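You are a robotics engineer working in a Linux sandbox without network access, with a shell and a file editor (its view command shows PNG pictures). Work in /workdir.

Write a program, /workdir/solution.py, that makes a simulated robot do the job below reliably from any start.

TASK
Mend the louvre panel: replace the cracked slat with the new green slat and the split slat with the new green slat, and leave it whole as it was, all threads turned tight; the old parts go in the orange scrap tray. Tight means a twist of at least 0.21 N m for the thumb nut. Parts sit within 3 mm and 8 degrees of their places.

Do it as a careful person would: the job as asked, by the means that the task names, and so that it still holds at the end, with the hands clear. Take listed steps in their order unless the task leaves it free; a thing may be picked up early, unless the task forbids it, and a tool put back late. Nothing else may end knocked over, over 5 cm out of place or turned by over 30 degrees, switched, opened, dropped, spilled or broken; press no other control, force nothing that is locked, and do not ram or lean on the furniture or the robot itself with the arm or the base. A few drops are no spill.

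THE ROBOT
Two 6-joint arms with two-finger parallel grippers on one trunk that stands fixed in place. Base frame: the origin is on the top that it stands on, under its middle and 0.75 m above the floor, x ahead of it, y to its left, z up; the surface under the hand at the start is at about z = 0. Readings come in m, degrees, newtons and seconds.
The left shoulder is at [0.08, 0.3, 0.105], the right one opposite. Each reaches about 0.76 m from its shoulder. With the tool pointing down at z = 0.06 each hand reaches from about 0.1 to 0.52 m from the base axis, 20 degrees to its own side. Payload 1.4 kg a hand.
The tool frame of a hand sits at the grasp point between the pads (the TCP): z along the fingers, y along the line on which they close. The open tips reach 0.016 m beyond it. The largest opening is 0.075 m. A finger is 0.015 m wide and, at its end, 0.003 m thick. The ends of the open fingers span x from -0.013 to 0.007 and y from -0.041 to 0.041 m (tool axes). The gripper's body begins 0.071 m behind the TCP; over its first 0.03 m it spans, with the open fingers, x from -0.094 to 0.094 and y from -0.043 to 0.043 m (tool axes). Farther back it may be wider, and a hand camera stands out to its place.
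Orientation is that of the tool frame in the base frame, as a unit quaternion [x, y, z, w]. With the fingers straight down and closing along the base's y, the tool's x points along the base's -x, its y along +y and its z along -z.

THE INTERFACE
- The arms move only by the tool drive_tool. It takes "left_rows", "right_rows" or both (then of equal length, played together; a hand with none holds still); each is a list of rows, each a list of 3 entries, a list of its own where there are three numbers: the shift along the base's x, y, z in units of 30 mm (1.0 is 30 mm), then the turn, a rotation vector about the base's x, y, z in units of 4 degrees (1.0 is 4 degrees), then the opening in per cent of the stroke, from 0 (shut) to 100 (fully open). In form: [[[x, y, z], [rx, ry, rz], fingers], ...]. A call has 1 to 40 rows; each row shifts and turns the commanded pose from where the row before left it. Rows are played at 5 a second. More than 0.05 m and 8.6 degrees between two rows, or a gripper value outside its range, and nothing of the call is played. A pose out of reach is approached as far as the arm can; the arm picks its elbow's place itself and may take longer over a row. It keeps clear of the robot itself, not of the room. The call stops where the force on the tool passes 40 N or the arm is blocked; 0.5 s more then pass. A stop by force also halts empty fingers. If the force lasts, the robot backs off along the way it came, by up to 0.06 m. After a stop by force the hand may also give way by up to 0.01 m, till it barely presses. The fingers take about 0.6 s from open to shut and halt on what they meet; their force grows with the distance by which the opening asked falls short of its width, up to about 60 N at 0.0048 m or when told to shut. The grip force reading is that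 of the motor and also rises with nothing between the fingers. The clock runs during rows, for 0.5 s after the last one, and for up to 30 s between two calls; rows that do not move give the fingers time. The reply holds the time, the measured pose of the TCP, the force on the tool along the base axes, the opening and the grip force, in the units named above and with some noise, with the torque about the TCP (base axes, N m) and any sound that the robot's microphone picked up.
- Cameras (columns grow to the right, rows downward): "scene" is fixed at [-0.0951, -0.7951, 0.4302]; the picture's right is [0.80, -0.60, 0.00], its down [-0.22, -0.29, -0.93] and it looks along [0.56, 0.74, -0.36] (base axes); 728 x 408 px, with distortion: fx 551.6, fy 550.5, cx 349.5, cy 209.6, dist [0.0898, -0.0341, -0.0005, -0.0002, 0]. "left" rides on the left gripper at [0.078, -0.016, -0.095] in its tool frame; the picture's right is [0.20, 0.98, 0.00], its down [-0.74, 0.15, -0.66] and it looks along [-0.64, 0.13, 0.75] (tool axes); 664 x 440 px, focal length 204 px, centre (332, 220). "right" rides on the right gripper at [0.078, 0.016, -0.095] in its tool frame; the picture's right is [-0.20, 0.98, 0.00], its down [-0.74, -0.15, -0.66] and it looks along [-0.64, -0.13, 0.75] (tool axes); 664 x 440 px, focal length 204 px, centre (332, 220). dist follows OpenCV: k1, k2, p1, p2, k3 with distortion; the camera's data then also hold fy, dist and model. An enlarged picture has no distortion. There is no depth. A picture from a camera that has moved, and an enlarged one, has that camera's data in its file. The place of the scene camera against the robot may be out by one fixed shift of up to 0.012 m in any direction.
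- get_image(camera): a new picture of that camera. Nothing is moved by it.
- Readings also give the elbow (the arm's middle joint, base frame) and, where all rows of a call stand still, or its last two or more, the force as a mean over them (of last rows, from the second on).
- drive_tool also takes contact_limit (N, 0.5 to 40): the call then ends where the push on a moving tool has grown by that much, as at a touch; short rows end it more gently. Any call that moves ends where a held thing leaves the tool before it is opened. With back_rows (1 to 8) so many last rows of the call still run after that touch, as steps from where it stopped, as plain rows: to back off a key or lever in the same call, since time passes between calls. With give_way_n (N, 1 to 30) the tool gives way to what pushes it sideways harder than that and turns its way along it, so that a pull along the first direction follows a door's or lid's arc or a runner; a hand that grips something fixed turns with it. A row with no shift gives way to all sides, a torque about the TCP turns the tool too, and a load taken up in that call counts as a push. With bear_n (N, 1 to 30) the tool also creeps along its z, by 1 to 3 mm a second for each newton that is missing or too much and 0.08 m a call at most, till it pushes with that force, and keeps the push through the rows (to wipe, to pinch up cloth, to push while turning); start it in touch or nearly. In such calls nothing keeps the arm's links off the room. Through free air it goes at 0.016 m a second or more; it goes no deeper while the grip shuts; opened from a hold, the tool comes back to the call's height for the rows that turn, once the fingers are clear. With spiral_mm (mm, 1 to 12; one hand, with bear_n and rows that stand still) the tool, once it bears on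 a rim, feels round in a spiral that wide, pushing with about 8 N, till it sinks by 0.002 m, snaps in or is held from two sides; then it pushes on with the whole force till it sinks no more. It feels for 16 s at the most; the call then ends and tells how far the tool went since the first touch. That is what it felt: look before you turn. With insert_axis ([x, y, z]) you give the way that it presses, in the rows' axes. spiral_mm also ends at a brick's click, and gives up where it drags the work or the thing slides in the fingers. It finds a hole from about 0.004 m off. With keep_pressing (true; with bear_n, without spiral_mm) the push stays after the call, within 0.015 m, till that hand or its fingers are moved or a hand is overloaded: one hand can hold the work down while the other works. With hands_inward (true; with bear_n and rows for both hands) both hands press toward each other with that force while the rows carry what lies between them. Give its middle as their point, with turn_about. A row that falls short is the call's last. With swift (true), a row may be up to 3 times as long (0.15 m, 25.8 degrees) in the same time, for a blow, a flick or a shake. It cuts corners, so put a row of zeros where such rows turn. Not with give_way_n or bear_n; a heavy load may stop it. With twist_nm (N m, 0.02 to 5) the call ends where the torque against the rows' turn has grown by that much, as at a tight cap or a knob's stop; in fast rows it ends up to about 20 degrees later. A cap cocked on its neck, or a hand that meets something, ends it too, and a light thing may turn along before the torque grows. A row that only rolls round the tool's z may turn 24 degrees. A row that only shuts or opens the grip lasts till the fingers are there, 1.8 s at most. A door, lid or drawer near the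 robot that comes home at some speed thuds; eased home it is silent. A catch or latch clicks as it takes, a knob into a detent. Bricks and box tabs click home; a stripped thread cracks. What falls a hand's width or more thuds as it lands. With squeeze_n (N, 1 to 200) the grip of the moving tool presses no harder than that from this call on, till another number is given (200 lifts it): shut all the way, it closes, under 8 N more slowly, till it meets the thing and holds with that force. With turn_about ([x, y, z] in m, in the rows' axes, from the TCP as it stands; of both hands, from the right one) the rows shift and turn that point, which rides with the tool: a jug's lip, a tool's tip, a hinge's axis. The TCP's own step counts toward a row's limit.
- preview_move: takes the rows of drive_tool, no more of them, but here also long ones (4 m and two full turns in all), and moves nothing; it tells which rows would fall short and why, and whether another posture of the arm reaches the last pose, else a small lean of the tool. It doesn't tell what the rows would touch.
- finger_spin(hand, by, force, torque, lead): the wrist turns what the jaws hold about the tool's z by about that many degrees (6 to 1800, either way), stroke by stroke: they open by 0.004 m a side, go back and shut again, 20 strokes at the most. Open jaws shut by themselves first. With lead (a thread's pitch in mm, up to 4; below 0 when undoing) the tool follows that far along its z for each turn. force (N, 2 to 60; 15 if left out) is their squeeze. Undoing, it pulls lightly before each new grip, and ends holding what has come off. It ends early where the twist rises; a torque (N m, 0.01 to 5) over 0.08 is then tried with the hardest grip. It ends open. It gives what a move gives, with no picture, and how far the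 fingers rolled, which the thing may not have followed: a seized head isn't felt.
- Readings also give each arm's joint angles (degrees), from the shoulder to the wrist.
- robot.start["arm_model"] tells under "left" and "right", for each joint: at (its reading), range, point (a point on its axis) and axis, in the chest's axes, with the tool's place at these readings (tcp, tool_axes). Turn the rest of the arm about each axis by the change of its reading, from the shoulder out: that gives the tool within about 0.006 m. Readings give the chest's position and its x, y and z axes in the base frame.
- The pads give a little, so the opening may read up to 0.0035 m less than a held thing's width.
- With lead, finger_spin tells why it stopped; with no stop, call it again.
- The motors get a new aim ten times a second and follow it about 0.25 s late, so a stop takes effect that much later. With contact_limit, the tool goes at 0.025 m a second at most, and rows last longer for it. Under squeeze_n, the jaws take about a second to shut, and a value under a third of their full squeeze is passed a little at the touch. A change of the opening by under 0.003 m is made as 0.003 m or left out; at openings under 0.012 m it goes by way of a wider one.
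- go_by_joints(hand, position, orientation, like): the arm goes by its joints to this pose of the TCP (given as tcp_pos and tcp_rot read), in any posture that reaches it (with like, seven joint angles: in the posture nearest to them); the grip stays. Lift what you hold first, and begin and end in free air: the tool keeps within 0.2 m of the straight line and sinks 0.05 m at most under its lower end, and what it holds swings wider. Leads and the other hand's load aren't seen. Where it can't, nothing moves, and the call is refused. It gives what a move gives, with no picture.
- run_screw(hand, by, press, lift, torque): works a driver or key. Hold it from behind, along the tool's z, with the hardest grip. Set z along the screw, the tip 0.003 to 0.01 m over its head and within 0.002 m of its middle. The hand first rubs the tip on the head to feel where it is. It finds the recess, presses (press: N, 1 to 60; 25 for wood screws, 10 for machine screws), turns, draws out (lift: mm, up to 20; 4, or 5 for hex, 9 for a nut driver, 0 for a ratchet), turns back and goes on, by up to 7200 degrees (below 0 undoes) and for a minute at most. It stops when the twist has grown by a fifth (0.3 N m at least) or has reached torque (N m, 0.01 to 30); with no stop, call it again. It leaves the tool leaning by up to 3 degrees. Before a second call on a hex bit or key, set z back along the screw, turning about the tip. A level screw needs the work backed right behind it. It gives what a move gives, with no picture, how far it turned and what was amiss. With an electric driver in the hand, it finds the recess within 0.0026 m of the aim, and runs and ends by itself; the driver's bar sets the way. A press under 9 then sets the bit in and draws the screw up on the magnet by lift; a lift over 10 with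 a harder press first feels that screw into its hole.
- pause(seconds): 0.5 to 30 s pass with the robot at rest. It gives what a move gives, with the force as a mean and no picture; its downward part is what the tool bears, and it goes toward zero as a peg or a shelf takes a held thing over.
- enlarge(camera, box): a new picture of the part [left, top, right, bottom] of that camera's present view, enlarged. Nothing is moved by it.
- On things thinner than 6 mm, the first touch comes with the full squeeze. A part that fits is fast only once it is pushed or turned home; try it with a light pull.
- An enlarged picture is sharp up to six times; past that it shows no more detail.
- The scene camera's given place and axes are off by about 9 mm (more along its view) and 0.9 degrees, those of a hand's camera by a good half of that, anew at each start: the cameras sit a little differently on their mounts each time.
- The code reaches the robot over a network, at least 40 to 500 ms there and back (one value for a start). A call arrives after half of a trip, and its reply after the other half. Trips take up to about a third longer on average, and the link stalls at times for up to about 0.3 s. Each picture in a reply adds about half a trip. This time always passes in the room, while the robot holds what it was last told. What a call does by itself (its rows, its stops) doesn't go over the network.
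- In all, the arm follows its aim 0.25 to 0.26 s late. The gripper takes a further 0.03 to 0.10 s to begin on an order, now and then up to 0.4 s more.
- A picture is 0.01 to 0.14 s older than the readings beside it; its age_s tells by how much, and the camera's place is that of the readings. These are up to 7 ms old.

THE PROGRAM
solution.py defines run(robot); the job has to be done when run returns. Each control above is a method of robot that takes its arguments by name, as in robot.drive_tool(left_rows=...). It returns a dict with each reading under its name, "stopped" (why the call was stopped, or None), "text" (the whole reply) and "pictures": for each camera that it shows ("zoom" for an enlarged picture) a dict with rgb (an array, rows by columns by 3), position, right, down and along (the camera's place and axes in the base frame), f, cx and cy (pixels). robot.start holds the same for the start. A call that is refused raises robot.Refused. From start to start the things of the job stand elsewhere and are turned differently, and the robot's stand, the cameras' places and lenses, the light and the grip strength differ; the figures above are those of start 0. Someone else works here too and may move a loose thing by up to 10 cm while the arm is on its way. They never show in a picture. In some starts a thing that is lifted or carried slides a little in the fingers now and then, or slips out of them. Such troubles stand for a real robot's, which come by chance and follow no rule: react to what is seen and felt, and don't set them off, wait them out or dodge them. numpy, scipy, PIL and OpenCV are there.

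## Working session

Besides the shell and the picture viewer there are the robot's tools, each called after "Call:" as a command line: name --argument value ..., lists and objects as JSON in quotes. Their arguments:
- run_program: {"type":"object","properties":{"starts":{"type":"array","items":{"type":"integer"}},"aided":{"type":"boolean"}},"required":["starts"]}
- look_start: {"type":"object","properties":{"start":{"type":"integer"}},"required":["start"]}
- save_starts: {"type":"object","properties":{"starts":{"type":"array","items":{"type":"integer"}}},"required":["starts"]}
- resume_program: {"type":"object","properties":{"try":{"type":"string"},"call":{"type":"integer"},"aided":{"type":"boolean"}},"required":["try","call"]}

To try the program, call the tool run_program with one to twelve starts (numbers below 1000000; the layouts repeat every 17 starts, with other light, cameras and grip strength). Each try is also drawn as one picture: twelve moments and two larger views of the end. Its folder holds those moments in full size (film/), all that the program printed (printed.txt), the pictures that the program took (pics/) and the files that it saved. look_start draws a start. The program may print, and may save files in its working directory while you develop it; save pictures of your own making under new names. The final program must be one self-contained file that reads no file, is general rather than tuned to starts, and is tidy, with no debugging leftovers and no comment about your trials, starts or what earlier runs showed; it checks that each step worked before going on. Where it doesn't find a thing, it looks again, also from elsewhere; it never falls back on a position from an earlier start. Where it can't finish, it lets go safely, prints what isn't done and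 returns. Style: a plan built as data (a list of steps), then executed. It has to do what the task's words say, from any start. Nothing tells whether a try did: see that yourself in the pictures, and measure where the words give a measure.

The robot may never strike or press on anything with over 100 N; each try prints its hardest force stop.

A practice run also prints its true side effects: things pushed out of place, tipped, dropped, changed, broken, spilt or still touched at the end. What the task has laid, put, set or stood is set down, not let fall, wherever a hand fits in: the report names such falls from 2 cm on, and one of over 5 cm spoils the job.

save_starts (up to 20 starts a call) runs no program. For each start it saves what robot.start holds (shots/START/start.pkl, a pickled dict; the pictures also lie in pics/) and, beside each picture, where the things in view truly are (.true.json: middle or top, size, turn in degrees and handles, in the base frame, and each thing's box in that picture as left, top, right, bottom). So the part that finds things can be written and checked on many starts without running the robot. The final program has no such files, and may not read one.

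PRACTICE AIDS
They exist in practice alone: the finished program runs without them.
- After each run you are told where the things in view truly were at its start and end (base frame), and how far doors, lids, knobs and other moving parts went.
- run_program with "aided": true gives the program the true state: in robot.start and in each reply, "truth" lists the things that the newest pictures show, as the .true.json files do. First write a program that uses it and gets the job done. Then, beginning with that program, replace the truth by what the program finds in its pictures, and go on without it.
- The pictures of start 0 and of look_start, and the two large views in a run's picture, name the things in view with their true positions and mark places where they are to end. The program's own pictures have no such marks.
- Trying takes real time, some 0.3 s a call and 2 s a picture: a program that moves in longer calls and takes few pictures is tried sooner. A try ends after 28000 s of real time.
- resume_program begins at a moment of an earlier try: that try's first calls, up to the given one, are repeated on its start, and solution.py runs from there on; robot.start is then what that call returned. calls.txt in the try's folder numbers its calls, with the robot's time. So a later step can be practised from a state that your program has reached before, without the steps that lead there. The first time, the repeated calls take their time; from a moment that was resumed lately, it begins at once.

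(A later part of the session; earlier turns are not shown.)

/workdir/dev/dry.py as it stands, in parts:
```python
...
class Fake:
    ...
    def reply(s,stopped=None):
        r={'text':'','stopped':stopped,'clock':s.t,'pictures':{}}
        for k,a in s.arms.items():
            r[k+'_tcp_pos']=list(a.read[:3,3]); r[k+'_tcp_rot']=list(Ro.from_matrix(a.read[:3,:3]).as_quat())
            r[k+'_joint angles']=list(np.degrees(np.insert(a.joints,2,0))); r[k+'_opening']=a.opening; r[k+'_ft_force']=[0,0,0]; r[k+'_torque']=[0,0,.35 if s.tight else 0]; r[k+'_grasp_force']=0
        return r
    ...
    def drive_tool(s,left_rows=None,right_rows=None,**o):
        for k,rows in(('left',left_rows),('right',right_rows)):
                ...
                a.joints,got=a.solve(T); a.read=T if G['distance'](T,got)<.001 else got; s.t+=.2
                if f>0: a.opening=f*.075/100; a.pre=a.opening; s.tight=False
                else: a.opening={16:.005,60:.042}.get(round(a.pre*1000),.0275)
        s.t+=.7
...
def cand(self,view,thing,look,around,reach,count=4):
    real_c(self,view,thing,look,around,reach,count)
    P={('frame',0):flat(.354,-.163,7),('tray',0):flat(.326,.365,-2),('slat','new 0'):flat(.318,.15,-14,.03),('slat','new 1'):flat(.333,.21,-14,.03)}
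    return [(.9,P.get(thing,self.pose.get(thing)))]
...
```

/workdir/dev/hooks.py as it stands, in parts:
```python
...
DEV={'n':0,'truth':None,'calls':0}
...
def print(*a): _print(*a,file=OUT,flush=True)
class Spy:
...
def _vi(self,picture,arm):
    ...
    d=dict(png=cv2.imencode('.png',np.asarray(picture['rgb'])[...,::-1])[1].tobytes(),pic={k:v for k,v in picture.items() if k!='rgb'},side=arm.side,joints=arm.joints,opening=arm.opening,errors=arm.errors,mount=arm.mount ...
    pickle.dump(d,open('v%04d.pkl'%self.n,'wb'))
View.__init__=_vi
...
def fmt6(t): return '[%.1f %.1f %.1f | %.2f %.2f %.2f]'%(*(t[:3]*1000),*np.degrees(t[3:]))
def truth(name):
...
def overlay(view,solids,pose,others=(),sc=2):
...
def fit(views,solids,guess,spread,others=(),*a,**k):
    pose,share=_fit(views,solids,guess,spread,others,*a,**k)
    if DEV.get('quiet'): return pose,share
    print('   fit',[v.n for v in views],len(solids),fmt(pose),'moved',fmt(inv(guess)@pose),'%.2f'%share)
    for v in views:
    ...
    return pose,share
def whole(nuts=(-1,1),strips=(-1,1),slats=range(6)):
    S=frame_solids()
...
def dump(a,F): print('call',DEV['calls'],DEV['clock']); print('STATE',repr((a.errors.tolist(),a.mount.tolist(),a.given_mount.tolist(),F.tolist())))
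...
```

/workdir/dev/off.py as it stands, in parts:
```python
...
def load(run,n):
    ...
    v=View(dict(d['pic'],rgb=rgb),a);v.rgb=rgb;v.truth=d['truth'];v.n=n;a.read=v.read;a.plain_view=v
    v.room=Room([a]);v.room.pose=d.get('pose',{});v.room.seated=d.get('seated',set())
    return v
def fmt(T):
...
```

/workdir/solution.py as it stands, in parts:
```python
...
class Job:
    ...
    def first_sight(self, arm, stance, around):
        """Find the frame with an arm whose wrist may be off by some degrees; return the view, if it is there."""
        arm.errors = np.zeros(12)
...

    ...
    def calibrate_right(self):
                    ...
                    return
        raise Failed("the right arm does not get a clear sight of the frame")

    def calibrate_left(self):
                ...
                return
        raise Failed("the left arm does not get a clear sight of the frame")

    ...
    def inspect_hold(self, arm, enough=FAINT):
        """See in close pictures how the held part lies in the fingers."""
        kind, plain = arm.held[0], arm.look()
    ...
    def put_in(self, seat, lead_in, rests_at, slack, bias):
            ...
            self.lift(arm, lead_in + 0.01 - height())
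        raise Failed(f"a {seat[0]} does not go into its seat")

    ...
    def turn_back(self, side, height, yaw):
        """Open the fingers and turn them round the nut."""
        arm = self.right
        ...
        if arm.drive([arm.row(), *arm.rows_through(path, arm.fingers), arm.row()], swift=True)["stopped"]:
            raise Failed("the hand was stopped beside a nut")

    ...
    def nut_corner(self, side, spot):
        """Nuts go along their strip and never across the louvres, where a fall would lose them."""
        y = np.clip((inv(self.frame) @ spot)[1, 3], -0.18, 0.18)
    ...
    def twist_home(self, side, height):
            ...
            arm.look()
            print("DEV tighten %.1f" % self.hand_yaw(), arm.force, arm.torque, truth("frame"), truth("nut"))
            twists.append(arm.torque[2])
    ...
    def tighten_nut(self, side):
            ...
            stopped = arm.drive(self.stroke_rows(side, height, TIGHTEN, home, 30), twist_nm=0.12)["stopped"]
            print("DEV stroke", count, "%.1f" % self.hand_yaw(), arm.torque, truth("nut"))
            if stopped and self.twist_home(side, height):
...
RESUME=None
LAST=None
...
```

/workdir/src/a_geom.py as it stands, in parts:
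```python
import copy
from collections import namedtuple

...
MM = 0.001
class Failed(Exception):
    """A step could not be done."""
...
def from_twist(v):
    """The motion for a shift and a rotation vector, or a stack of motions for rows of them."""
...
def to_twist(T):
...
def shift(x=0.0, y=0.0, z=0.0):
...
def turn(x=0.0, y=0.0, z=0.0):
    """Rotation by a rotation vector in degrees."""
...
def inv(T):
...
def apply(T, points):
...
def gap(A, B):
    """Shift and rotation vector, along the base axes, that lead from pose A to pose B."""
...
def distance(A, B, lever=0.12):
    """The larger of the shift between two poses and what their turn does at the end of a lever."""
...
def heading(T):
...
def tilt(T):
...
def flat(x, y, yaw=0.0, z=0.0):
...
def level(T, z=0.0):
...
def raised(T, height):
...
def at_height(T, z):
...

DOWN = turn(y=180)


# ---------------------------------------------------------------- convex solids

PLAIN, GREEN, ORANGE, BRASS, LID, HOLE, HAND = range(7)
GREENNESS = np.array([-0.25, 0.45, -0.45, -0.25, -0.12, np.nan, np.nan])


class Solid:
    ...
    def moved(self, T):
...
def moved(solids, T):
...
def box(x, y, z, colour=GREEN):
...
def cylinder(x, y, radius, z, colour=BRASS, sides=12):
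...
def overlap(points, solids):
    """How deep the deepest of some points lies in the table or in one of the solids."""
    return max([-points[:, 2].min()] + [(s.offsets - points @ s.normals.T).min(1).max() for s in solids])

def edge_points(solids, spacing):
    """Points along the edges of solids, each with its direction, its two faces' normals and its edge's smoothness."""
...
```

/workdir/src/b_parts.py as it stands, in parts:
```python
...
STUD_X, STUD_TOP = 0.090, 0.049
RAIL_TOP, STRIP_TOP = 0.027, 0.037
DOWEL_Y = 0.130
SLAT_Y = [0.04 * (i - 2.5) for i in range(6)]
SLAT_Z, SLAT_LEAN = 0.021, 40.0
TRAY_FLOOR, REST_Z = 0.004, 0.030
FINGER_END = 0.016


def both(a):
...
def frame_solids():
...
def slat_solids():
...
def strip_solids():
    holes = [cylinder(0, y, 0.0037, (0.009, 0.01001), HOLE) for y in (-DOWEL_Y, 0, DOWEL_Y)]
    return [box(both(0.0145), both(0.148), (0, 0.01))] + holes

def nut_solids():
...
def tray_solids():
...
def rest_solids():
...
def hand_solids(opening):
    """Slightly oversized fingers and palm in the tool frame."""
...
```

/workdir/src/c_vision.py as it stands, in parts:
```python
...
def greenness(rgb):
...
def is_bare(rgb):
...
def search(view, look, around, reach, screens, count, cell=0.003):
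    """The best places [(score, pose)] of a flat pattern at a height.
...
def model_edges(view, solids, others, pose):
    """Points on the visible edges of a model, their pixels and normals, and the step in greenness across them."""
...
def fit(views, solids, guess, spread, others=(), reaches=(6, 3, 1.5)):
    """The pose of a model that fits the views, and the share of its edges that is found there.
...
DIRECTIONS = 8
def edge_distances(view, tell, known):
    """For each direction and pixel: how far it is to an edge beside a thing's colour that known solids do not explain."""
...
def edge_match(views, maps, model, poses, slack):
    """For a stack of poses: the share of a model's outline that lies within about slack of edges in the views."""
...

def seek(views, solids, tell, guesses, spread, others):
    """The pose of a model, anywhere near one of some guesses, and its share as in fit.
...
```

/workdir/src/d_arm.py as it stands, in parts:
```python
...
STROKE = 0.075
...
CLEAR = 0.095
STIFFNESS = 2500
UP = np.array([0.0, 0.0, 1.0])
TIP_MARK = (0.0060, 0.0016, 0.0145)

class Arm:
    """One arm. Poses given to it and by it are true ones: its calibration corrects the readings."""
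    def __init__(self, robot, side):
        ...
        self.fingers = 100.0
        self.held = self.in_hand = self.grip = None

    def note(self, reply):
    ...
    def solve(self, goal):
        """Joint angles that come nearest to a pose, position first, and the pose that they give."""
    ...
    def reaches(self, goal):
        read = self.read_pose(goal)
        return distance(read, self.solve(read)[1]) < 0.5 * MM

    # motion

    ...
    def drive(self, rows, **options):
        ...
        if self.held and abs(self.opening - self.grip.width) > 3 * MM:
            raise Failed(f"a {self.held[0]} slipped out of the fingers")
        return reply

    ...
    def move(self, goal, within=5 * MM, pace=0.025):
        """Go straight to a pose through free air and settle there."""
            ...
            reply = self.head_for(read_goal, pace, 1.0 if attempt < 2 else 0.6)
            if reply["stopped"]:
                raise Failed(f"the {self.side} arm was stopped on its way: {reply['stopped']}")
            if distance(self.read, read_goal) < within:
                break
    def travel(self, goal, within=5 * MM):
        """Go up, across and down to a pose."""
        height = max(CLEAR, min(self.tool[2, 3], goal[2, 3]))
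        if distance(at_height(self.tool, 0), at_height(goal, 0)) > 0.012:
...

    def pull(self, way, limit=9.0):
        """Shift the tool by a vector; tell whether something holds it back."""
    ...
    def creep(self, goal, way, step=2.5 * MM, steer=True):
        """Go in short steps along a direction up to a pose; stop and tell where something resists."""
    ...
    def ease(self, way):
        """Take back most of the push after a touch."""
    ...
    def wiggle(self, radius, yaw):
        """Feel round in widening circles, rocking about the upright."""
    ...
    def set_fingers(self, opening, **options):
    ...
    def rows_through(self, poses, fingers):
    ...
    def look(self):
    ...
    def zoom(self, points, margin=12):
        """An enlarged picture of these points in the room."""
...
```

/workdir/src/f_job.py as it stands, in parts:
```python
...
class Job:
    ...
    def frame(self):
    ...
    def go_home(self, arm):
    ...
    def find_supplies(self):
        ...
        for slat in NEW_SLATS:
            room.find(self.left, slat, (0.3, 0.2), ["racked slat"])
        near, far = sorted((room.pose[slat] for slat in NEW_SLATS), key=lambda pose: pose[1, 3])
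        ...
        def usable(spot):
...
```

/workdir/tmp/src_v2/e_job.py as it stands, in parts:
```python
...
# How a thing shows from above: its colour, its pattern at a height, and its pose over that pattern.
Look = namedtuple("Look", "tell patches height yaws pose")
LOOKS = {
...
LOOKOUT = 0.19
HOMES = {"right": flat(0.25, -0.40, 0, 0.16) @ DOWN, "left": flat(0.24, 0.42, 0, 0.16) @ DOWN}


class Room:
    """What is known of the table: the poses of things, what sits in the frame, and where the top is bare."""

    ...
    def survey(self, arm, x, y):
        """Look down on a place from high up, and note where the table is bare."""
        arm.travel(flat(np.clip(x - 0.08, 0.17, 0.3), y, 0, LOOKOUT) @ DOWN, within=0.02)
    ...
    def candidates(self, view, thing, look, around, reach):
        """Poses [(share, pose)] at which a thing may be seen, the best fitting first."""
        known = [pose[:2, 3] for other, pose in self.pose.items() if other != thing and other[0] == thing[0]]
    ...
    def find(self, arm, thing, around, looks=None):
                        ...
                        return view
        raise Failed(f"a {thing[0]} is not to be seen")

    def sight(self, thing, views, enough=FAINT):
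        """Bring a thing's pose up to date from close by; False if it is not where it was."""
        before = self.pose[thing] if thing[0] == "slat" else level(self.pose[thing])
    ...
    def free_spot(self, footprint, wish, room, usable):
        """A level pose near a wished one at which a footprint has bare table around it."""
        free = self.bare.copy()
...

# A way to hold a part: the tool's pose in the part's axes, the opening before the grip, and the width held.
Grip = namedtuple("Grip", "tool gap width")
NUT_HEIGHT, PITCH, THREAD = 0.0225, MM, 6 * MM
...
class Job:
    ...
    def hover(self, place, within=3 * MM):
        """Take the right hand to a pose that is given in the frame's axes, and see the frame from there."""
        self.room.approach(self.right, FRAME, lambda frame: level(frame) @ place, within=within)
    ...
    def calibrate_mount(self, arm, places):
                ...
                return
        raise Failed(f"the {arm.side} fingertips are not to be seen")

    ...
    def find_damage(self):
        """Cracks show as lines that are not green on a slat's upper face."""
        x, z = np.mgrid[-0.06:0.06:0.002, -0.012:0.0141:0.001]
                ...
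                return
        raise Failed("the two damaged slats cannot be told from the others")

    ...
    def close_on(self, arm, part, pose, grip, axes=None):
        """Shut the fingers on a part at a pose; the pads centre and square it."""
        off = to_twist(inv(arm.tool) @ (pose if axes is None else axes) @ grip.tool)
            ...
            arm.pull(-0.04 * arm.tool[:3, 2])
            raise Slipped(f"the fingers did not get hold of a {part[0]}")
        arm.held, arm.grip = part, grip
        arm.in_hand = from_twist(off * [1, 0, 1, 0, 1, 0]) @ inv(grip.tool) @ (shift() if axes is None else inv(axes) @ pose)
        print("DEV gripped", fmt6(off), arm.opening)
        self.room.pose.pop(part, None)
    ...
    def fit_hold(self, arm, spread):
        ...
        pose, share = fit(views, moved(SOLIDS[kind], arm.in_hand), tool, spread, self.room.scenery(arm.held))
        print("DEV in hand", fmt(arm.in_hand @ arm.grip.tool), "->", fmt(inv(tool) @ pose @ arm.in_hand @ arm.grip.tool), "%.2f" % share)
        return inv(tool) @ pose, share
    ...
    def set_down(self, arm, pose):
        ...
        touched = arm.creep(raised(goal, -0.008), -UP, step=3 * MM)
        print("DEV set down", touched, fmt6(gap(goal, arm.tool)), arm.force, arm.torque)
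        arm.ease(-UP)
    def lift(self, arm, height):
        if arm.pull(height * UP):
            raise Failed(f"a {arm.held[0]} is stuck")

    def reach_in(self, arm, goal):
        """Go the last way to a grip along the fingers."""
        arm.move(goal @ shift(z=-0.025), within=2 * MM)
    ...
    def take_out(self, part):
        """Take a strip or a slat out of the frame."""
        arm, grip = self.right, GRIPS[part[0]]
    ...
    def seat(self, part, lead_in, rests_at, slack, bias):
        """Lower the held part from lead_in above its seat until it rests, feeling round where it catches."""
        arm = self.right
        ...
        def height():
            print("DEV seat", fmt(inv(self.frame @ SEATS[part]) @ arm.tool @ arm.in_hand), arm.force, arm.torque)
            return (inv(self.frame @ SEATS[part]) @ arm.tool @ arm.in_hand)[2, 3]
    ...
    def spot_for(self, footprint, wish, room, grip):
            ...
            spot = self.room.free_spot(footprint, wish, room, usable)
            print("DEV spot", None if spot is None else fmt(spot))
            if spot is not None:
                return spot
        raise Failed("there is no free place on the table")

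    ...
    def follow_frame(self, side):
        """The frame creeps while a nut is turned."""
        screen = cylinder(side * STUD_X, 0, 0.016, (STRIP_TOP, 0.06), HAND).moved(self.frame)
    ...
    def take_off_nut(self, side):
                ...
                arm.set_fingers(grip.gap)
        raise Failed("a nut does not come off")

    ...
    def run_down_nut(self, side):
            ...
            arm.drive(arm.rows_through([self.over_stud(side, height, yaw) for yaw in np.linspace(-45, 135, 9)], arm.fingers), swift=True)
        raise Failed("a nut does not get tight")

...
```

```bash
cd /workdir; python3 - <<'E'
p='src/b_parts.py'; s=open(p).read()
s=s.replace('''    holes = [cylinder(0, y, 0.0037, (0.009, 0.01001), HOLE) for y in (-DOWEL_Y, 0, DOWEL_Y)]
    return [box(both(0.0145), both(0.148), (0, 0.01))] + holes''','''    holes = [cylinder(x, 0, 0.0037, (0.009, 0.01001), HOLE) for x in (-DOWEL_Y, 0, DOWEL_Y)]
    return [box(both(0.148), both(0.0145), (0, 0.01))] + holes''')
s=s.rstrip('\n')+'''


def hand_points(opening):
    """Points all over the fingers, the gripper's body and the camera, in the tool frame."""
    bulk = [box(both(0.094), both(0.043), (-0.071, -0.11)), box((0.06, 0.1), both(0.04), (-0.08, -0.125))]
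    u = np.array([0, 0.03, 0.08, 0.15, 0.3, 0.5])[:, None, None, None]
    return np.vstack([(u * s.corners + (1 - u) * s.corners[:, None]).reshape(-1, 3) for s in hand_solids(opening)[:2] + bulk])


def corners(solids):
    return np.vstack([solid.corners for solid in solids])
'''
s=s.replace("FINGER_END = 0.016\n","")
open(p,'w').write(s)

p='src/a_geom.py'; s=open(p).read()
s=s.replace('''DOWN = turn(y=180)
''','''DOWN = turn(y=180)
UP = np.array([0.0, 0.0, 1.0])


def lean(tool):
    """How far a tool is from pointing straight down."""
    return 180 - tilt(tool)
''')
s=s.replace('''    return max([-points[:, 2].min()] + [(s.offsets - points @ s.normals.T).min(1).max() for s in solids])''','''    low = points[points[:, 2] < max([0] + [s.corners[:, 2].max() for s in solids])]
    return max([-points[:, 2].min()] + [(s.offsets - low @ s.normals.T).min(1).max(initial=-1) for s in solids])''')
open(p,'w').write(s)

p='src/c_vision.py'; s=open(p).read()
i=s.index('def seek(')
s=s[:i]+'''def support(views, maps, solids, pose, others):
    """How much of a model's visible outline lies on edges in the views, less a third of all of it."""
    total = 0.0
    for view, distances in zip(views, maps):
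        points, pixels, normals, _ = model_edges(view, solids, others, pose)
        scale = apply(inv(view.camera) @ pose, points)[:, 2] / view.f
        k = np.round(np.arctan2(normals[:, 1], normals[:, 0]) / np.pi * DIRECTIONS).astype(int) % DIRECTIONS
        miss = distances[k, np.int32(pixels[:, 1]), np.int32(pixels[:, 0])] / np.maximum(1.5, 0.6 * MM / scale)
        total += (scale * (1 / (1 + miss ** 2) - 1 / 3)).sum()
    return total


def seek(views, solids, tell, guesses, spread, others):
    """The pose of a model, anywhere near one of some guesses, and its share as in fit.

    spread: how far it may lie from a guess, along and about the model's own axes (mm, degrees).
    """
    random = np.random.default_rng(0)
    maps = [edge_distances(view, tell, others) for view in views]
    model = edge_points(solids, 0.008)
    size = np.ptp(model[0], axis=0)
    wide = np.r_[np.array(spread[:3]) * MM, np.radians(spread[3:])]
    narrow = np.minimum(wide, np.r_[np.maximum(size / 30, 2 * MM), 6 * MM / (size.sum() - size)])

    def match(poses, slack):
        parts = np.array_split(poses.reshape(-1, 4, 4), poses.size // 8000 + 1)
        return np.concatenate([edge_match(views, maps, model, part, slack) for part in parts]).reshape(poses.shape[:-2])

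    fits = [(0.0, guesses[0], 0.0)]
    for guess in guesses:
        poses = guess @ from_twist(random.normal(size=(6000, 6)) * wide)
        poses = poses[np.argsort(-match(poses, 4 * MM))[:32]]
        for scale in np.geomspace(2, 0.3, 24):
            steps = random.normal(size=(20, 6)) * narrow * scale * (random.random((20, 6)) < 0.5)
            tries = poses[:, None] @ from_twist(np.r_[np.zeros((1, 6)), steps])
            scores = match(tries, 2 * MM * scale ** 0.7)
            poses = tries[np.arange(len(tries)), scores.argmax(1)]
        tried = []
        for pose in poses[np.argsort(-scores.max(1))]:
            fresh = len(tried) < 3 and all(distance(pose, other, 0.03) > 4 * MM for other in tried)
            if fresh and overlap(apply(pose, model[0]), others) < 8 * MM:
                tried.append(pose)
                pose, share = fit(views, solids, pose, np.minimum(spread, 8), others, (3, 1.5, 1.5))
                if overlap(apply(pose, model[0]), others) < 5 * MM:
                    fits.append((support(views, maps, solids, pose, others), pose, share))
    print("DEV seek", [v.n for v in views], [("%.3f %.2f" % (m, s), fmt(p)) for m, p, s in sorted(fits, key=lambda entry: -entry[0])[:3]])
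    return max(fits, key=lambda entry: entry[0])[1:]
'''
open(p,'w').write(s)

p='src/d_arm.py'; s=open(p).read()
s=s.replace('''UP = np.array([0.0, 0.0, 1.0])
''','''HOMES = {"right": flat(0.25, -0.40, 0, 0.16) @ DOWN, "left": flat(0.24, 0.42, 0, 0.16) @ DOWN}
''')
s=s.replace('''        self.held = self.in_hand = self.grip = None
''','''        self.partner = self.held = self.in_hand = self.grip = self.lost = None
''')
s=s.replace('''        return distance(read, self.solve(read)[1]) < 0.5 * MM

    # motion''','''        return distance(read, self.solve(read)[1]) < 2 * MM

    # motion''')
s=s.replace('''            raise Failed(f"a {self.held[0]} slipped out of the fingers")
''','''            self.lost, self.held = self.held, None
            raise Failed(f"a {self.lost[0]} slipped out of the fingers")
''')
s=s.replace('''            if reply["stopped"]:
                raise Failed(f"the {self.side} arm was stopped on its way: {reply['stopped']}")
''','''            push = np.linalg.norm(self.force)
            if push > 15:
                self.drive([self.row(np.r_[self.force / STIFFNESS + self.force / push * 5 * MM, 0, 0, 0])])
            if push > 15 or reply["stopped"]:
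                raise Failed(f"the {self.side} arm met something on its way")
''')
s=s.replace('''        """Go up, across and down to a pose."""
''','''        """Go up, across and down to a pose, with the other arm out of the way."""
        if goal is not HOMES[self.side]:
            self.partner.go_home()
''')
s=s.replace('''    def pull(self, way, limit=9.0):''','''    def go_home(self):
        if distance(self.tool, HOMES[self.side]) > 0.04:
            self.travel(HOMES[self.side], within=0.02)

    def pull(self, way, limit=9.0):''')
open(p,'w').write(s.rstrip('\n')+'\n')
E
cat > src/e_room.py <<'E'


# ---------------------------------------------------------------- finding things

NEAR, FAR = -1, 1
FRAME, TRAY, REST = ("frame", 0), ("tray", 0), ("rest", 0)
NEW_SLATS = [("slat", "new 0"), ("slat", "new 1")]
SLOTS = [shift(0, 0.031, REST_Z), shift(0, -0.031, REST_Z)]
SEATS = {**{("nut", s): shift(s * STUD_X, 0, STRIP_TOP) for s in both(1)},
         **{("strip", s): flat(s * STUD_X, 0, 90, RAIL_TOP) for s in both(1)},
         **{("slat", i): shift(0, y, SLAT_Z) for i, y in enumerate(SLAT_Y)}}
SOLIDS = {"frame": frame_solids(), "tray": tray_solids(), "rest": rest_solids(),
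          "nut": nut_solids(), "strip": strip_solids(), "slat": slat_solids()}
FOOTPRINTS = {"frame": (0.105, 0.15), "tray": (0.115, 0.075), "rest": (0.1, 0.065),
              "nut": (0.014, 0.014), "strip": (0.148, 0.0145), "slat": (0.086, 0.022)}

# How a thing shows from above: its colour, its pattern at a height, and its pose over that pattern.
Look = namedtuple("Look", "tell patches height yaws pose")
LOOKS = {
    "frame": Look(is_green, [(0.125, 0.17, -1), (0.105, 0.15, 1), (0.075, 0.124, 0)], STRIP_TOP, range(-60, 61, 4), shift()),
    "tray": Look(is_orange, [(0.135, 0.095, -1), (0.115, 0.075, 1)], 0.02, range(-88, 91, 4), shift()),
    "strip": Look(is_green, [(0.165, 0.026, -1), (0.148, 0.0145, 1)], 0.008, range(-90, 90, 3), shift()),
    "nut": Look(is_brass, [(0.021, 0.021, -1), (0.016, 0.016, 0), (0.011, 0.011, 1)], 0.014, [0], shift()),
    "slat": Look(is_green, [(0.1, 0.034, -1), (0.086, 0.022, 0), (0.073, 0.02, 1)], 0.009, range(-88, 91, 4),
                 shift(z=0.0075) @ turn(x=90 - SLAT_LEAN)),
    "racked slat": Look(is_green, [(0.1, 0.032, -1), (0.086, 0.022, 0), (0.073, 0.012, 1)], REST_Z, range(-60, 61, 4),
                        shift(z=REST_Z)),
}

# How a loose part can lie: axes through its middle with z across its flat side, the turns about them that leave
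# it the same, the attitudes that a fall leaves it in, the spread of a fall, and the tilt that still counts as flat.
Body = namedtuple("Body", "axes same attitudes spread flat")
BODIES = {
    "nut": Body(shift(z=0.0098), [turn(z=a + b) for a in (0, 90, 30, -30, 60, -60) for b in (0, 180)],
                [turn(), turn(x=180), turn(x=90), turn(x=-90), turn(y=90), turn(y=-90)], (18, 18, 18, 20, 20, 20), 18),
    "strip": Body(shift(z=0.005), [turn(), turn(x=180), turn(z=180), turn(y=180)],
                  [turn(), turn(), turn(x=90)], (25, 22, 18, 12, 6, 12), 4),
    "slat": Body(turn(x=SLAT_LEAN - 90), [turn(), turn(x=180)],
                 [turn(), turn(x=55), turn(x=-55)], (18, 18, 18, 20, 6, 12), 20),
}
SURE, LIKELY, FAINT = 0.55, 0.35, 0.15
CELL = 0.004
TABLE = np.dstack([*np.mgrid[0.06:0.5:CELL, -0.56:0.56:CELL], np.zeros((110, 280))])
LOOKOUT, ELBOW_ROOM = 0.19, 0.16
LOOKS_ROUND = ((0, 0, 0.14), (-0.04, -0.07, 0.2), (0.04, 0.07, 0.2), (0, -0.16, 0.35), (0, 0.16, 0.35))


def settled(kind, pose):
    """The pose of a loose part, made flat if it is nearly so; a nut gets a level x axis."""
    body = BODIES[kind]
    T = pose @ body.axes
    if kind == "nut":
        across = np.cross(UP, T[:3, 2]) if body.flat < tilt(T) < 180 - body.flat else np.array([1.0, 0, 0])
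        T = T @ turn(z=np.degrees(np.arctan2(across @ T[:3, 1], across @ T[:3, 0])))
    up = T[2, :3]
    nearest = np.sign(up) * (np.abs(up) == np.abs(up).max())
    if up @ nearest > np.cos(np.radians(body.flat)):
        T = T @ turn(*np.degrees(np.cross(nearest, up)))
    return T @ inv(body.axes)


def same_poses(kind, pose):
    body = BODIES[kind]
    return [pose @ body.axes @ T @ inv(body.axes) for T in body.same]


def overhead(arm, x, y, z):
    """The hand pointing down over a place, or over the nearest one where the arm has room."""
    shoulder_x, shoulder_y = arm.pivots[0, :2]
    nearest = max(0.17, shoulder_x + np.sqrt(max(ELBOW_ROOM ** 2 - (y - shoulder_y) ** 2, 0)))
    poses = [flat(a, y, 0, z) @ DOWN for a in np.linspace(np.clip(x, nearest, 0.43), nearest, 8)]
    return next((pose for pose in poses if arm.reaches(pose)), poses[-1])


class Room:
    """What is known of the table: the poses of things, what sits in the frame, and where the top is bare."""

    def __init__(self, right, left):
        self.right, self.left = right, left
        self.pose = {}
        self.astray = {}
        self.seated = set(SEATS)
        self.bare = np.zeros(TABLE.shape[:2], bool)

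    def solids(self, thing):
        parts = sorted(self.seated) if thing == FRAME else []
        return SOLIDS[thing[0]] + [solid for part in parts for solid in moved(SOLIDS[part[0]], SEATS[part])]

    def loads(self, without=None):
        return [solid for arm in (self.right, self.left) if arm.held not in (None, without)
                for solid in moved(SOLIDS[arm.held[0]], arm.tool @ arm.in_hand)]

    def scenery(self, without=None):
        return self.loads(without) + [solid for thing, pose in self.pose.items() if thing != without
                                      for solid in moved(self.solids(thing), pose)]

    def survey(self, arm, x, y):
        """Look down on a place from high up, and note where the table is bare."""
        arm.travel(overhead(arm, min(x - 0.08, 0.3), y, LOOKOUT), within=0.02)
        view = arm.look()
        colours, seen = view.colours(TABLE, self.scenery())
        self.bare[seen] = is_bare(colours[seen])
        return view

    def candidates(self, view, thing, look, around, reach, count=4):
        """Poses [(share, pose)] at which a thing may be seen, the best fitting first."""
        known = [pose[:2, 3] for other, pose in self.pose.items() if other != thing and other[0] == thing[0]]
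        fits = []
        for score, place in search(view, look, around, reach, self.loads(), count):
            if score > 0.3 and all(np.linalg.norm(place[:2, 3] - other) > 0.02 for other in known):
                spread = (12, 12, 12, 5, 5, 5) if thing == FRAME else (8, 8, 4, 12 if thing[0] == "slat" else 2, 2, 4)
                pose, share = fit([view], self.solids(thing), place @ look.pose, spread, self.scenery(thing), (12, 8, 4, 3, 1.5))
                fits.append((share, pose))
                if share > SURE:
                    break
        return sorted(fits, key=lambda found: -found[0])

    def find(self, arm, thing, around, look):
        """Look for a thing from above, first around a place and then from elsewhere."""
        self.pose.pop(thing, None)
        for dx, dy, reach in LOOKS_ROUND:
            view = self.survey(arm, around[0] + dx, around[1] + dy)
            for share, pose in self.candidates(view, thing, look, around, reach)[:1]:
                if share > LIKELY:
                    self.pose[thing] = pose
                    return
        raise Failed(f"a {thing[0]} is not to be seen")

    def find_rest(self, around):
        """Find the new slats that are still on the rest, and the rest under them."""
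        racked = [slat for slat in NEW_SLATS if REST not in self.pose or slat in self.pose]
        for thing in racked + [REST]:
            self.pose.pop(thing, None)
        for slat in racked:
            self.find(self.left, slat, around, LOOKS["racked slat"])
        for slat, pose in zip(racked, sorted((self.pose[slat] for slat in racked), key=lambda pose: -pose[1, 3])):
            self.pose[slat], self.pose[REST] = pose, level(pose @ inv(SLOTS[NEW_SLATS.index(slat)]))

    def sight(self, thing, views, enough=FAINT):
        """Bring a thing's pose up to date from close by; False if it is not where it was."""
        kind, before, others = thing[0], self.pose[thing], self.scenery(thing)
        spread = (5, 5, 3, 1, 1, 3)
        if kind == "slat":
            spread = (5, 5, 3, 4, 2, 3)
        elif kind in BODIES:
            before = settled(kind, before)
        else:
            before = level(before)
        pose, share = fit(views, self.solids(thing), before, spread, others)
        if share < SURE and len(views) > 1:
            sought = seek(views, SOLIDS[kind], LOOKS[kind].tell, [before], (8, 8, 6, 5, 3, 3), others)
            pose, share = max((pose, share), sought, key=lambda found: found[1])
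        seen = share > SURE or (share > enough and distance(before, pose, lever=FOOTPRINTS[kind][0]) < 5 * MM)
        if seen:
            self.pose[thing] = pose
        return seen

    def approach(self, arm, thing, stance, within=3 * MM):
        """Go to the pose stance(pose of the frame or tray), and see the thing from there."""
        for enough in (LIKELY, FAINT, FAINT, FAINT):
            before = self.pose[thing]
            arm.travel(stance(before), within)
            if self.sight(thing, [arm.look()], enough):
                return
            try:
                self.find(arm, thing, before[:2, 3], LOOKS[thing[0]])
            finally:
                self.pose.setdefault(thing, before)
        raise Failed(f"the {thing[0]} does not stay in sight")

    def arm_for(self, pose):
        return self.right if pose[1, 3] < 0.08 else self.left

    def places_to_search(self, kind, last):
        """Where a part was last, and then wherever its colour shows."""
        yield level(last)
        x, y = last[:2, 3]
        for dx, dy, reach in LOOKS_ROUND:
            view = self.survey(self.arm_for(shift(x, y + dy)), x + dx, y + dy)
            for score, place in search(view, LOOKS[kind], (x, y), reach, self.scenery(), 2):
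                if score > 0.25:
                    yield place

    def views_round(self, kind, place):
        """Three enlarged views of a place, with the things under it brought up to date."""
        arm, (x, y) = self.arm_for(place), place[:2, 3]
        half = np.add(FOOTPRINTS[kind], 0.045)
        window, wide, close = apply(place, [(a, b, 0.02) for a in both(half[0]) for b in both(half[1])]), [], []
        for dx, dy in ((-0.06, 0), (0, -0.05), (0, 0.05)):
            arm.travel(overhead(arm, x + dx, y + dy, 0.115), within=0.01)
            wide.append(arm.look())
            close.append(arm.zoom(window))
        for thing in (FRAME, REST, TRAY):
            if np.linalg.norm(self.pose[thing][:2, 3] - (x, y)) < 0.25:
                pose, share = fit(wide, self.solids(thing), level(self.pose[thing]), (5, 5, 3, 1, 1, 3), self.scenery(thing))
                if share > FAINT:
                    self.pose[thing] = pose
        return close

    def locate(self, part):
        """Find a part that has gone astray, however it lies."""
        kind, body = part[0], BODIES[part[0]]
        solids = moved(SOLIDS[kind], body.axes if kind == "" else inv(body.axes))
        for place in self.places_to_search(kind, self.astray[part]):
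            views = self.views_round(kind, place)
            guesses = [raised(place, 0.022) @ attitude for attitude in body.attitudes]
            pose, share = seek(views, solids, LOOKS[kind].tell, guesses, body.spread, self.scenery())
            if share > FAINT:
                del self.astray[part]
                self.pose[part] = min(same_poses(kind, pose @ inv(body.axes)), key=tilt)
                return self.note_if_seated(part)
        raise Failed(f"a {kind} is not to be seen")

    def sits_in(self, seat, pose):
        kind = seat[0]
        offs = [to_twist(inv(self.pose[FRAME] @ SEATS[seat]) @ T) for T in same_poses(kind, pose)]
        if kind == "nut":
            return np.linalg.norm(offs[0][:2]) < 3 * MM and offs[0][2] < 0.011 and tilt(pose) < 15
        ends = FOOTPRINTS[kind][0]
        return any((np.abs(off) < (3.5 * MM, 3 * MM, 3.5 * MM, 0.25, 3 * MM / ends, 3 * MM / ends)).all() for off in offs)

    def note_if_seated(self, part):
        for seat in set(SEATS) - self.seated:
            if seat[0] == part[0] and self.sits_in(seat, self.pose[part]):
                self.seated.add(seat)
                del self.pose[part]
                return

    def free_spot(self, footprint, wish, room, usable):
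        """A level pose near a wished one at which a footprint has bare table around it."""
        free = self.bare.copy()
        for thing, pose in self.pose.items():
            free &= (np.abs(apply(inv(level(pose)), TABLE)[..., :2]) > FOOTPRINTS[thing[0]]).any(-1)
        clearance = cv2.distanceTransform(np.uint8(free), cv2.DIST_L2, 5) * CELL
        radius = int(np.hypot(*footprint) / CELL) + 1
        cells = np.dstack([*np.mgrid[-radius:radius + 1, -radius:radius + 1] * CELL, np.zeros((2 * radius + 1,) * 2)])
        away = np.linalg.norm(TABLE[..., :2] - wish[:2, 3], axis=-1)
        yaws, scores = heading(wish) + np.array([0, -8, 8, -16, 16]), []
        for yaw in yaws:
            covered = (np.abs(apply(turn(z=-yaw), cells)[..., :2]) <= footprint).all(-1)
            least = cv2.erode(clearance, np.uint8(covered), borderValue=0)
            scores.append(np.where(least > 0, np.minimum(least, room) - 0.08 * away - 1e-4 * abs(yaw - yaws[0]), -1))
        scores = np.array(scores)
        for _ in range(30):
            k, i, j = np.unravel_index(scores.argmax(), scores.shape)
            spot = flat(*TABLE[i, j, :2], yaws[k])
            if scores[k, i, j] > -1 and usable(spot):
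                return spot
            scores[:, np.linalg.norm(TABLE - TABLE[i, j], axis=-1) < 0.015] = -1
        return None
E
sed -i 's/moved(SOLIDS\[kind\], body.axes if kind == "" else inv(body.axes))/moved(SOLIDS[kind], inv(body.axes))/' src/e_room.py
sed -i 's/v.room=Room(\[a\])/v.room=Room(a,a)/' dev/off.py
cat > dev/t18.py <<'E'
exec(''.join(open(f).read() for f in sorted(glob.glob('/workdir/src/[a-e]*.py'))) if (glob:=__import__('glob')) else '')
import pickle
class R0:
    def __init__(s,n): s.start=pickle.load(open(f'/workdir/shots/{n%17}/start.pkl','rb'))
arms={s:Arm(R0(0),s) for s in('right','left')}
room=Room(*arms.values()); room.seated-={('nut',1),('nut',-1)}; room.pose={FRAME:flat(.335,-.175,0),REST:flat(.326,.18,0),TRAY:flat(.326,.365,0)}
S=room.scenery(); H=hand_points(.038)
for side,a in arms.items():
  print(side)
  for x in np.arange(.48,.1,-.04):
    row=[]
    for y in np.arange(.44,-.46,-.04):
        ok=[]
        for yaw in range(-90,91,30):
            good=True
            for l in(-38,38):
                T=flat(x,y,yaw,.008)@turn(x=l)@flat(0,0,90,.012)@DOWN
                good=good and overlap(apply(T,H),S)<.001 and distance(T,a.solve(T)[1])<.002
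            if good: ok.append(yaw)
        row.append('%4s'%(ok[len(ok)//2] if ok else '.'))
    print('%.2f'%x,''.join(row))
  print('    ',''.join('%4d'%round(y*100) for y in np.arange(.44,-.46,-.04)))
E
python3 dev/t18.py
```

```text
right
0.48    .   .   .   .   .   .   .   .   .   .   .   .   .   .   .   .   .   .   .   .   .   .   .
0.44    .   .   .   .   .   .   .   .   .   .   .   .   .   .   .   .   .   .   .   .   .   .   .
0.40    .   .   .   .   .   .   .   .   .   .   .   .   .   .   .   .   .   .   .   .   .   .   .
0.36    .   .   .   .   .   .   .   .   .   .   .   .   .   .   .   .   .   .   .   .   .   .   .
0.32    .   .   .   .   .   .   .   .   .   .   .   .   .   .   .   .   .   .   .   .   .   .   .
0.28    .   .   .   .   .   .   .   .   .   .   .   .   .   .   .   .   .   .   .   .   .   .   .
0.24    .   .   .   .   .   .   .   .   .   .   .   .   .   .   .   .   .   .   .   .   .   .   .
0.20    .   .   .   .   .   .   .   .   .   .   .   .   .   .   .   .   .   .   .   .   .   .   .
0.16    .   .   .   .   .   .   .   .   .   .   .   .   .   .   .   .   .   .   .   .   .   .   .
0.12    .   .   .   .   .   .   .   .   .   .   .   .   .   .   .   .   .   .   .   .   .   .   .
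       44  40  36  32  28  24  20  16  12   8   4   0  -4  -8 -12 -16 -20 -24 -28 -32 -36 -40 -44
left
0.48    .   .   .   .   .   .   .   .   .   .   .   .   .   .   .   .   .   .   .   .   .   .   .
0.44    .   .   .   .   .   .   .   .   .   .   .   .   .   .   .   .   .   .   .   .   .   .   .
0.40    .   .   .   .   .   .   .   .   .   .   .   .   .   .   .   .   .   .   .   .   .   .   .
0.36    .   .   .   .   .   .   .   .   .   .   .   .   .   .   .   .   .   .   .   .   .   .   .
0.32    .   .   .   .   .   .   .   .   .   .   .   .   .   .   .   .   .   .   .   .   .   .   .
0.28    .   .   .   .   .   .   .   .   .   .   .   .   .   .   .   .   .   .   .   .   .   .   .
0.24    .   .   .   .   .   .   .   .   .   .   .   .   .   .   .   .   .   .   .   .   .   .   .
0.20    .   .   .   .   .   .   .   .   .   .   .   .   .   .   .   .   .   .   .   .   .   .   .
0.16    .   .   .   .   .   .   .   .   .   .   .   .   .   .   .   .   .   .   .   .   .   .   .
0.12    .   .   .   .   .   .   .   .   .   .   .   .   .   .   .   .   .   .   .   .   .   .   .
       44  40  36  32  28  24  20  16  12   8   4   0  -4  -8 -12 -16 -20 -24 -28 -32 -36 -40 -44
```

```bash
cd /workdir; sed -i 's/T=flat(x,y,yaw,.008)/T=flat(x,y,yaw,.0105)/' dev/t18.py; python3 dev/t18.py
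```

```text
right
0.48    .   .   .   .   .   .   .   .   .   .   .   .   .   .   .   .   .   .   .   .   .   .   .
0.44    .   .   .   .   .   .   .   .   .   .   .   .   .   .   .   .   .   .   .   .   . -30 -30
0.40    .   .   .   .   .   .   .   .   .   .   .   .   .   .   .   .   .   .   .   .   .   .   .
0.36    .   .   .   .   .   .   .   .   .   .   .   .   .   .   .   .   .   .   .   .   .   .   .
0.32    .   .   .   .   .   .   .   .   .   .   .   .   .   .   .   .   .   .   .   .   .   . -60
0.28    .   .   .   .   .   .   .   .   .   .   .   .   .   .   .   .   .   .   .   .   . -90 -60
0.24    .   .   .   .   .   .   .   .   .   .   .   .   .   .   .   .   .   .   .   .   . -90 -60
0.20    .   .   .   .   .   .   .   .   .   . -90   .   .   .   .   .   .   .   .   .   . -90 -60
0.16    .   .   .   .   .   .   .   .   . -90 -90   .   .   0   0   0   0   0   .   .   . -90 -60
0.12    .   .   .   .   .   .   .   .   . -90 -90   .  30   0   0   0   0   0   .   .   . -90 -90
       44  40  36  32  28  24  20  16  12   8   4   0  -4  -8 -12 -16 -20 -24 -28 -32 -36 -40 -44
left
0.48   30   .   0   .   .   .   .   .   .   .   .   .   .   .   .   .   .   .   .   .   .   .   .
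0.44    .   .   .   .   .   .   .   .   .   .   .   .   .   .   .   .   .   .   .   .   .   .   .
0.40    .   .   .   .   .   .   .   .   .   .   .   .   .   .   .   .   .   .   .   .   .   .   .
0.36    .   .   .   .   .   .   .   .   .   .   .   .   .   .   .   .   .   .   .   .   .   .   .
0.32    .   .   .   .   .   .   .   .   .   .   .   .   .   .   .   .   .   .   .   .   .   .   .
0.28    .   .   .   .   .   .   .   .   .   . -60   .   .   .   .   .   .   .   .   .   .   .   .
0.24    .   .   .   .   .   .   .   .   . -90 -60   .   .   .   .   .   .   .   .   .   .   .   .
0.20    .   .   .   .   .   .   .   .   . -90 -60 -60   .   .   .   .   .   .   .   .   .   .   .
0.16  -30   0 -60 -60 -30 -90 -90 -90 -90 -90 -90   .   .   .   .   .   .   .   .   .   .   .   .
0.12  -30   0   0   .   .   .   .   .   . -90 -90   .   .   .   .   .   .   .   .   .   .   .   .
       44  40  36  32  28  24  20  16  12   8   4   0  -4  -8 -12 -16 -20 -24 -28 -32 -36 -40 -44
```

```bash
cd /workdir; cat > src/f_job.py <<'E'


# ---------------------------------------------------------------- grips

# A way to hold a part: the tool's pose in the part's axes, the opening before the grip, and the width held.
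Grip = namedtuple("Grip", "tool gap width")
MOST_LEAN = 38


def nut_grip(pitch=0, aside=0.0, height=0.0082):
    return Grip(BODIES["nut"].axes @ turn(x=pitch) @ flat(0, aside, 90, height) @ DOWN, 0.038, 0.0268)


def strip_grip(x=-0.012, on_edge=False):
    tool = turn(x=90) @ shift(x, 0, 0.018) if on_edge else shift(x, 0, 0.0138)
    return Grip(BODIES["strip"].axes @ tool @ DOWN, *((0.022, 0.009) if on_edge else (0.038, 0.028)))


def edge_grip(x=-0.015, height=0.0197):
    """A slat by its faces, over its upper edge."""
    return Grip(turn(x=SLAT_LEAN) @ shift(x, 0, height) @ DOWN, 0.016, 0.005)


def side_grip(x=0.0, height=0.0095, opening=0.06):
    """A slat across its width."""
    return Grip(BODIES["slat"].axes @ shift(x, 0, height) @ DOWN, opening, 0.042)


# The grips with which parts go into the frame, and those for parts that lie anyhow; the better ones first.
GRIPS = {"nut": nut_grip(), "strip": strip_grip(), "slat": edge_grip()}
SIDE_GRIPS = [side_grip(x, height, opening) for height in (0.0095, 0.013) for opening in (0.06, 0.052) for x in (0, -0.03, 0.03)]
ANY_GRIPS = {
    "nut": [nut_grip(s * pitch, aside, height) for pitch in (0, 20, 52, 62, 75, 90, 142, 150, 160, 180) for s in both(1)
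            for height, aside in ((0.0105, 0), (0.0115, 0.004), (0.0115, -0.004), (0.0138, 0.004), (0.0138, -0.007))],
    "strip": [strip_grip(x, on_edge) for x in (-0.012, 0.02, -0.04, 0.05, -0.07) for on_edge in (False, True)],
    "slat": SIDE_GRIPS + [edge_grip(x, height) for height in (0.0197, 0.028) for x in (-0.015, 0.02, -0.045)],
}
PAD_PLANE = np.array([1, 0, 1, 0, 1, 0])


# ---------------------------------------------------------------- the job

TURNING_HEIGHT, CARRYING_HEIGHT = 0.0225, 0.074
PITCH, THREAD = MM, 6 * MM
LOOSEN, TIGHTEN = (-45, 135), (135, -45)
HOLD_DOWN = np.array([0, 0, -9 / STIFFNESS, 0, 0, 0])
TIGHT = 0.37


class Job:
    """The steps of the plan. Each can be begun again after take_stock, and goes on from what it finds."""

    def __init__(self, robot):
        self.right, self.left = Arm(robot, "right"), Arm(robot, "left")
        self.right.partner, self.left.partner = self.left, self.right
        self.room = Room(self.right, self.left)
        self.damaged, self.missed = [], []
        self.spots, self.unscrewed = {}, set()

    @property
    def frame(self):
        return self.room.pose[FRAME]

    def hover(self, place, within=3 * MM):
        """Take the right hand to a pose that is given in the frame's axes, and see the frame from there."""
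        self.room.approach(self.right, FRAME, lambda frame: level(frame) @ place, within=within)

    # getting ready

    def first_sight(self, arm, stance, around):
        """Find the frame with an arm whose wrist may be off by some degrees; return the view, if it is there."""
        arm.errors, arm.base = np.zeros(12), np.eye(4)
        arm.travel(stance, within=0.02)
        view, found = arm.look(), []
        for wrist in ((0, 0), (4, 0), (-4, 0), (0, 4), (0, -4), (4, 4), (4, -4), (-4, 4), (-4, -4)):
            arm.errors[3:5] = np.radians(wrist)
            found += [(share, inv(view.camera) @ pose)
                      for share, pose in self.room.candidates(view, FRAME, LOOKS["frame"], around, 0.2, count=1)]
        arm.errors = np.zeros(12)
        share, seen = max(found, key=lambda entry: entry[0], default=(0, None))
        return (view, seen) if share > LIKELY else None

    def calibrate_mount(self, arm, places):
        for place in places:
            arm.travel(place @ shift(z=0.07) @ DOWN, within=0.02)
            if arm.calibrate_mount():
                return
        raise Failed(f"the {arm.side} fingertips are not to be seen")

    def calibrate_joints(self, arm, first, viewpoints):
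        """Look at the frame from several sides; return its pose as this arm sees it, if the views agree."""
        sightings = [first]
        frame, misfit = arm.calibrate_joints(sightings)
        for x, y, z, yaw, roll in viewpoints:
            arm.travel(frame @ flat(x, y, yaw, z) @ turn(x=roll) @ DOWN, within=0.02)
            view = arm.look()
            pose, share = fit([view], self.room.solids(FRAME), frame, (10, 10, 10, 3, 3, 3), reaches=(10, 5, 3, 1.5))
            if share > LIKELY:
                sightings.append((view, inv(view.camera) @ pose))
                frame, misfit = arm.calibrate_joints(sightings)
        print("DEV", len(sightings), misfit, np.degrees(arm.errors).round(2), fmt6(gap(arm.given_mount, arm.mount)))
        return frame if len(sightings) > len(viewpoints) / 2 + 1 and misfit < 2 else None

    def calibrate_right(self):
        arm = self.right
        viewpoints = [(-0.09, -0.02, 0.11, -20, 0), (-0.08, 0, 0.11, 90, 0), (0.07, 0, 0.10, 80, 0), (0.07, 0, 0.10, 0, 0),
                      (0, 0.10, 0.12, 0, 35), (0, -0.06, 0.12, 0, 35), (-0.04, 0.08, 0.14, 0, 0)]
        bare_places = [flat(-0.02, 0.175, 90), flat(-0.04, -0.225), flat(-0.02, -0.26, 90), flat(-0.04, 0.23)]
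        for x, y in ((0.26, -0.17), (0.22, -0.24), (0.29, -0.10), (0.26, -0.33), (0.26, 0.0)):
            first = self.first_sight(arm, flat(x, y, 0, LOOKOUT) @ DOWN, (x + 0.08, y))
            if first:
                frame = arm.calibrate_joints([first])[0]
                self.calibrate_mount(arm, [frame @ place for place in bare_places])
                frame = self.calibrate_joints(arm, first, viewpoints)
                if frame is not None:
                    self.room.pose[FRAME] = frame
                    return
        raise Failed("the right arm does not get a clear sight of the frame")

    def calibrate_left(self):
        """The left arm is also made to agree with the right one on where the frame is."""
        arm, frame = self.left, level(self.frame)
        self.calibrate_mount(arm, [flat(x, y) for x, y in ((0.27, 0.36), (0.16, 0.06), (0.38, 0.02), (0.2, 0.45))])
        viewpoints = [(-0.1, 0.15, 0.11, -30, 0), (-0.04, 0.05, 0.13, 0, -30), (-0.12, 0.2, 0.12, -55, 0),
                      (-0.02, 0.2, 0.12, 0, -35), (-0.1, 0.15, 0.12, 30, 0)]
        for x, y in ((-0.1, 0.14), (-0.06, 0.1), (-0.12, 0.18)):
            first = self.first_sight(arm, frame @ flat(x, y, -10, 0.17) @ DOWN, frame[:2, 3])
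            seen = self.calibrate_joints(arm, first, viewpoints) if first else None
            if seen is not None:
                if distance(seen, frame) > 0.03:
                    self.hover(flat(-0.05, 0.03, 0, 0.14) @ DOWN, within=0.01)
                arm.base = level(self.frame) @ inv(seen)
                return
        raise Failed("the left arm does not get a clear sight of the frame")

    def find_damage(self):
        """Cracks show as lines that are not green on a slat's upper face."""
        x, z = np.mgrid[-0.06:0.06:0.002, -0.012:0.0141:0.001]
        face = apply(turn(x=SLAT_LEAN), np.dstack([x, np.full_like(x, 0.0032), z]))
        for y in (0.09, 0.03, 0.14):
            self.hover(flat(-0.05, y, 0, 0.14) @ DOWN, within=0.01)
            cracked = []
            for i in range(len(SLAT_Y)):
                colours, seen = self.right.plain_view.colours(apply(self.frame @ SEATS["slat", i], face), self.room.scenery())
                cracked.append(np.mean(greenness(colours[seen]) < 0) if seen.sum() > 50 else 0.0)
            order = np.argsort(cracked)[::-1]
            print("DEV", np.round(cracked, 3))
            if cracked[order[1]] > 0.02 + 3 * cracked[order[2]]:
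                self.damaged = [("slat", int(i)) for i in sorted(order[:2], reverse=True)]
                return
        raise Failed("the two damaged slats cannot be told from the others")

    def find_supplies(self):
        self.room.find(self.left, TRAY, (0.3, 0.34), LOOKS["tray"])
        self.room.find_rest((0.3, 0.2))

    # taking hold

    def has_room(self, arm, tool, opening, slack):
        """Whether the hand can get to a pose along its fingers."""
        path = [tool, tool @ shift(z=-0.01), tool @ shift(z=-0.03)]
        points = np.vstack([apply(pose, hand_points(opening)) for pose in path])
        return overlap(points, self.obstacles) < slack and arm.reaches(path[0]) and arm.reaches(path[-1])

    def choose_grip(self, arm, part, grips, slacks=(MM, 4 * MM)):
        """The first grip that suits a loose part as it lies, and the index of the part's same pose that it is meant for."""
        poses = same_poses(part[0], settled(part[0], self.room.pose[part]))
        self.obstacles = self.room.scenery(part)
        for slack in slacks:
            for grip in grips:
                for index, pose in enumerate(poses):
                    tool = pose @ grip.tool
                    misses = sum(distance(tool, other) < 4 * MM for other in self.missed)
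                    if lean(tool) < 56 and misses < 2 and self.has_room(arm, tool, grip.gap, slack):
                        return grip, index
        return None

    def close_on(self, arm, part, pose, grip):
        """Shut the fingers on a part at a pose; the pads centre and square it."""
        off = to_twist(inv(arm.tool) @ pose @ grip.tool)
        arm.set_fingers(0)
        print("DEV gripped", fmt6(off), arm.opening)
        if abs(arm.opening - grip.width) > 3 * MM:
            self.missed.append(pose @ grip.tool)
            raise Failed(f"the fingers did not get hold of a {part[0]}")
        arm.held, arm.grip, arm.in_hand = part, grip, from_twist(off * PAD_PLANE) @ inv(grip.tool)
        self.missed.clear()
        self.room.pose.pop(part, None)
        self.room.seated.discard(part)

    def reach_in(self, arm, goal):
        """Go the last way to a grip along the fingers."""
        arm.move(goal @ shift(z=-0.025), within=2 * MM)
        if arm.creep(goal, goal[:3, 2], step=5 * MM):
            arm.ease(goal[:3, 2])

    def lift(self, arm, height):
        if arm.pull(height * UP):
            raise Failed(f"a {arm.held[0]} is stuck")

    def pick_up(self, arm, part, grips):
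        """See a loose part from two places and pick it up; if it is not there, find it and hold nothing."""
        room, kind = self.room, part[0]
        choice = self.choose_grip(arm, part, grips)
        if not choice:
            raise Failed(f"a {kind} lies where the fingers cannot get at it")
        grip, index = choice

        def pose():
            return same_poses(kind, settled(kind, room.pose[part]))[index]

        def view():
            plain = arm.look()
            return arm.zoom(apply(room.pose[part], corners(SOLIDS[kind])), margin=16) if kind == "nut" else plain

        arm.set_fingers(grip.gap)
        tool = pose() @ grip.tool
        beside = max((tool @ shift(0, y, -0.062) for y in both(0.04)), key=lambda T: T[2, 3] + 0.01 * arm.reaches(T))
        arm.travel(beside, within=0.008)
        views = [view()]
        arm.move(tool @ shift(z=-0.05), within=3 * MM)
        if not room.sight(part, views + [view()], LIKELY):
            return self.look_for(part)
        if distance(tool, pose() @ grip.tool) > 0.008 and not self.has_room(arm, pose() @ grip.tool, grip.gap, 4 * MM):
            return
        arm.move(pose() @ grip.tool @ shift(z=-0.03), within=2 * MM)
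        room.sight(part, views + [view()], LIKELY)
        goal = pose() @ grip.tool
        if grip.width == SIDE_GRIPS[0].width and goal[2, 3] < 0.025:
            self.reach_in(arm, raised(goal, 0.003))
            arm.creep(raised(goal, -0.006), -UP, step=1.5 * MM)
            arm.ease(-UP)
        else:
            self.reach_in(arm, goal)
        self.close_on(arm, part, pose(), grip)
        self.lift(arm, 0.02 if kind == "nut" else 0.04)

    def look_for(self, part):
        room = self.room
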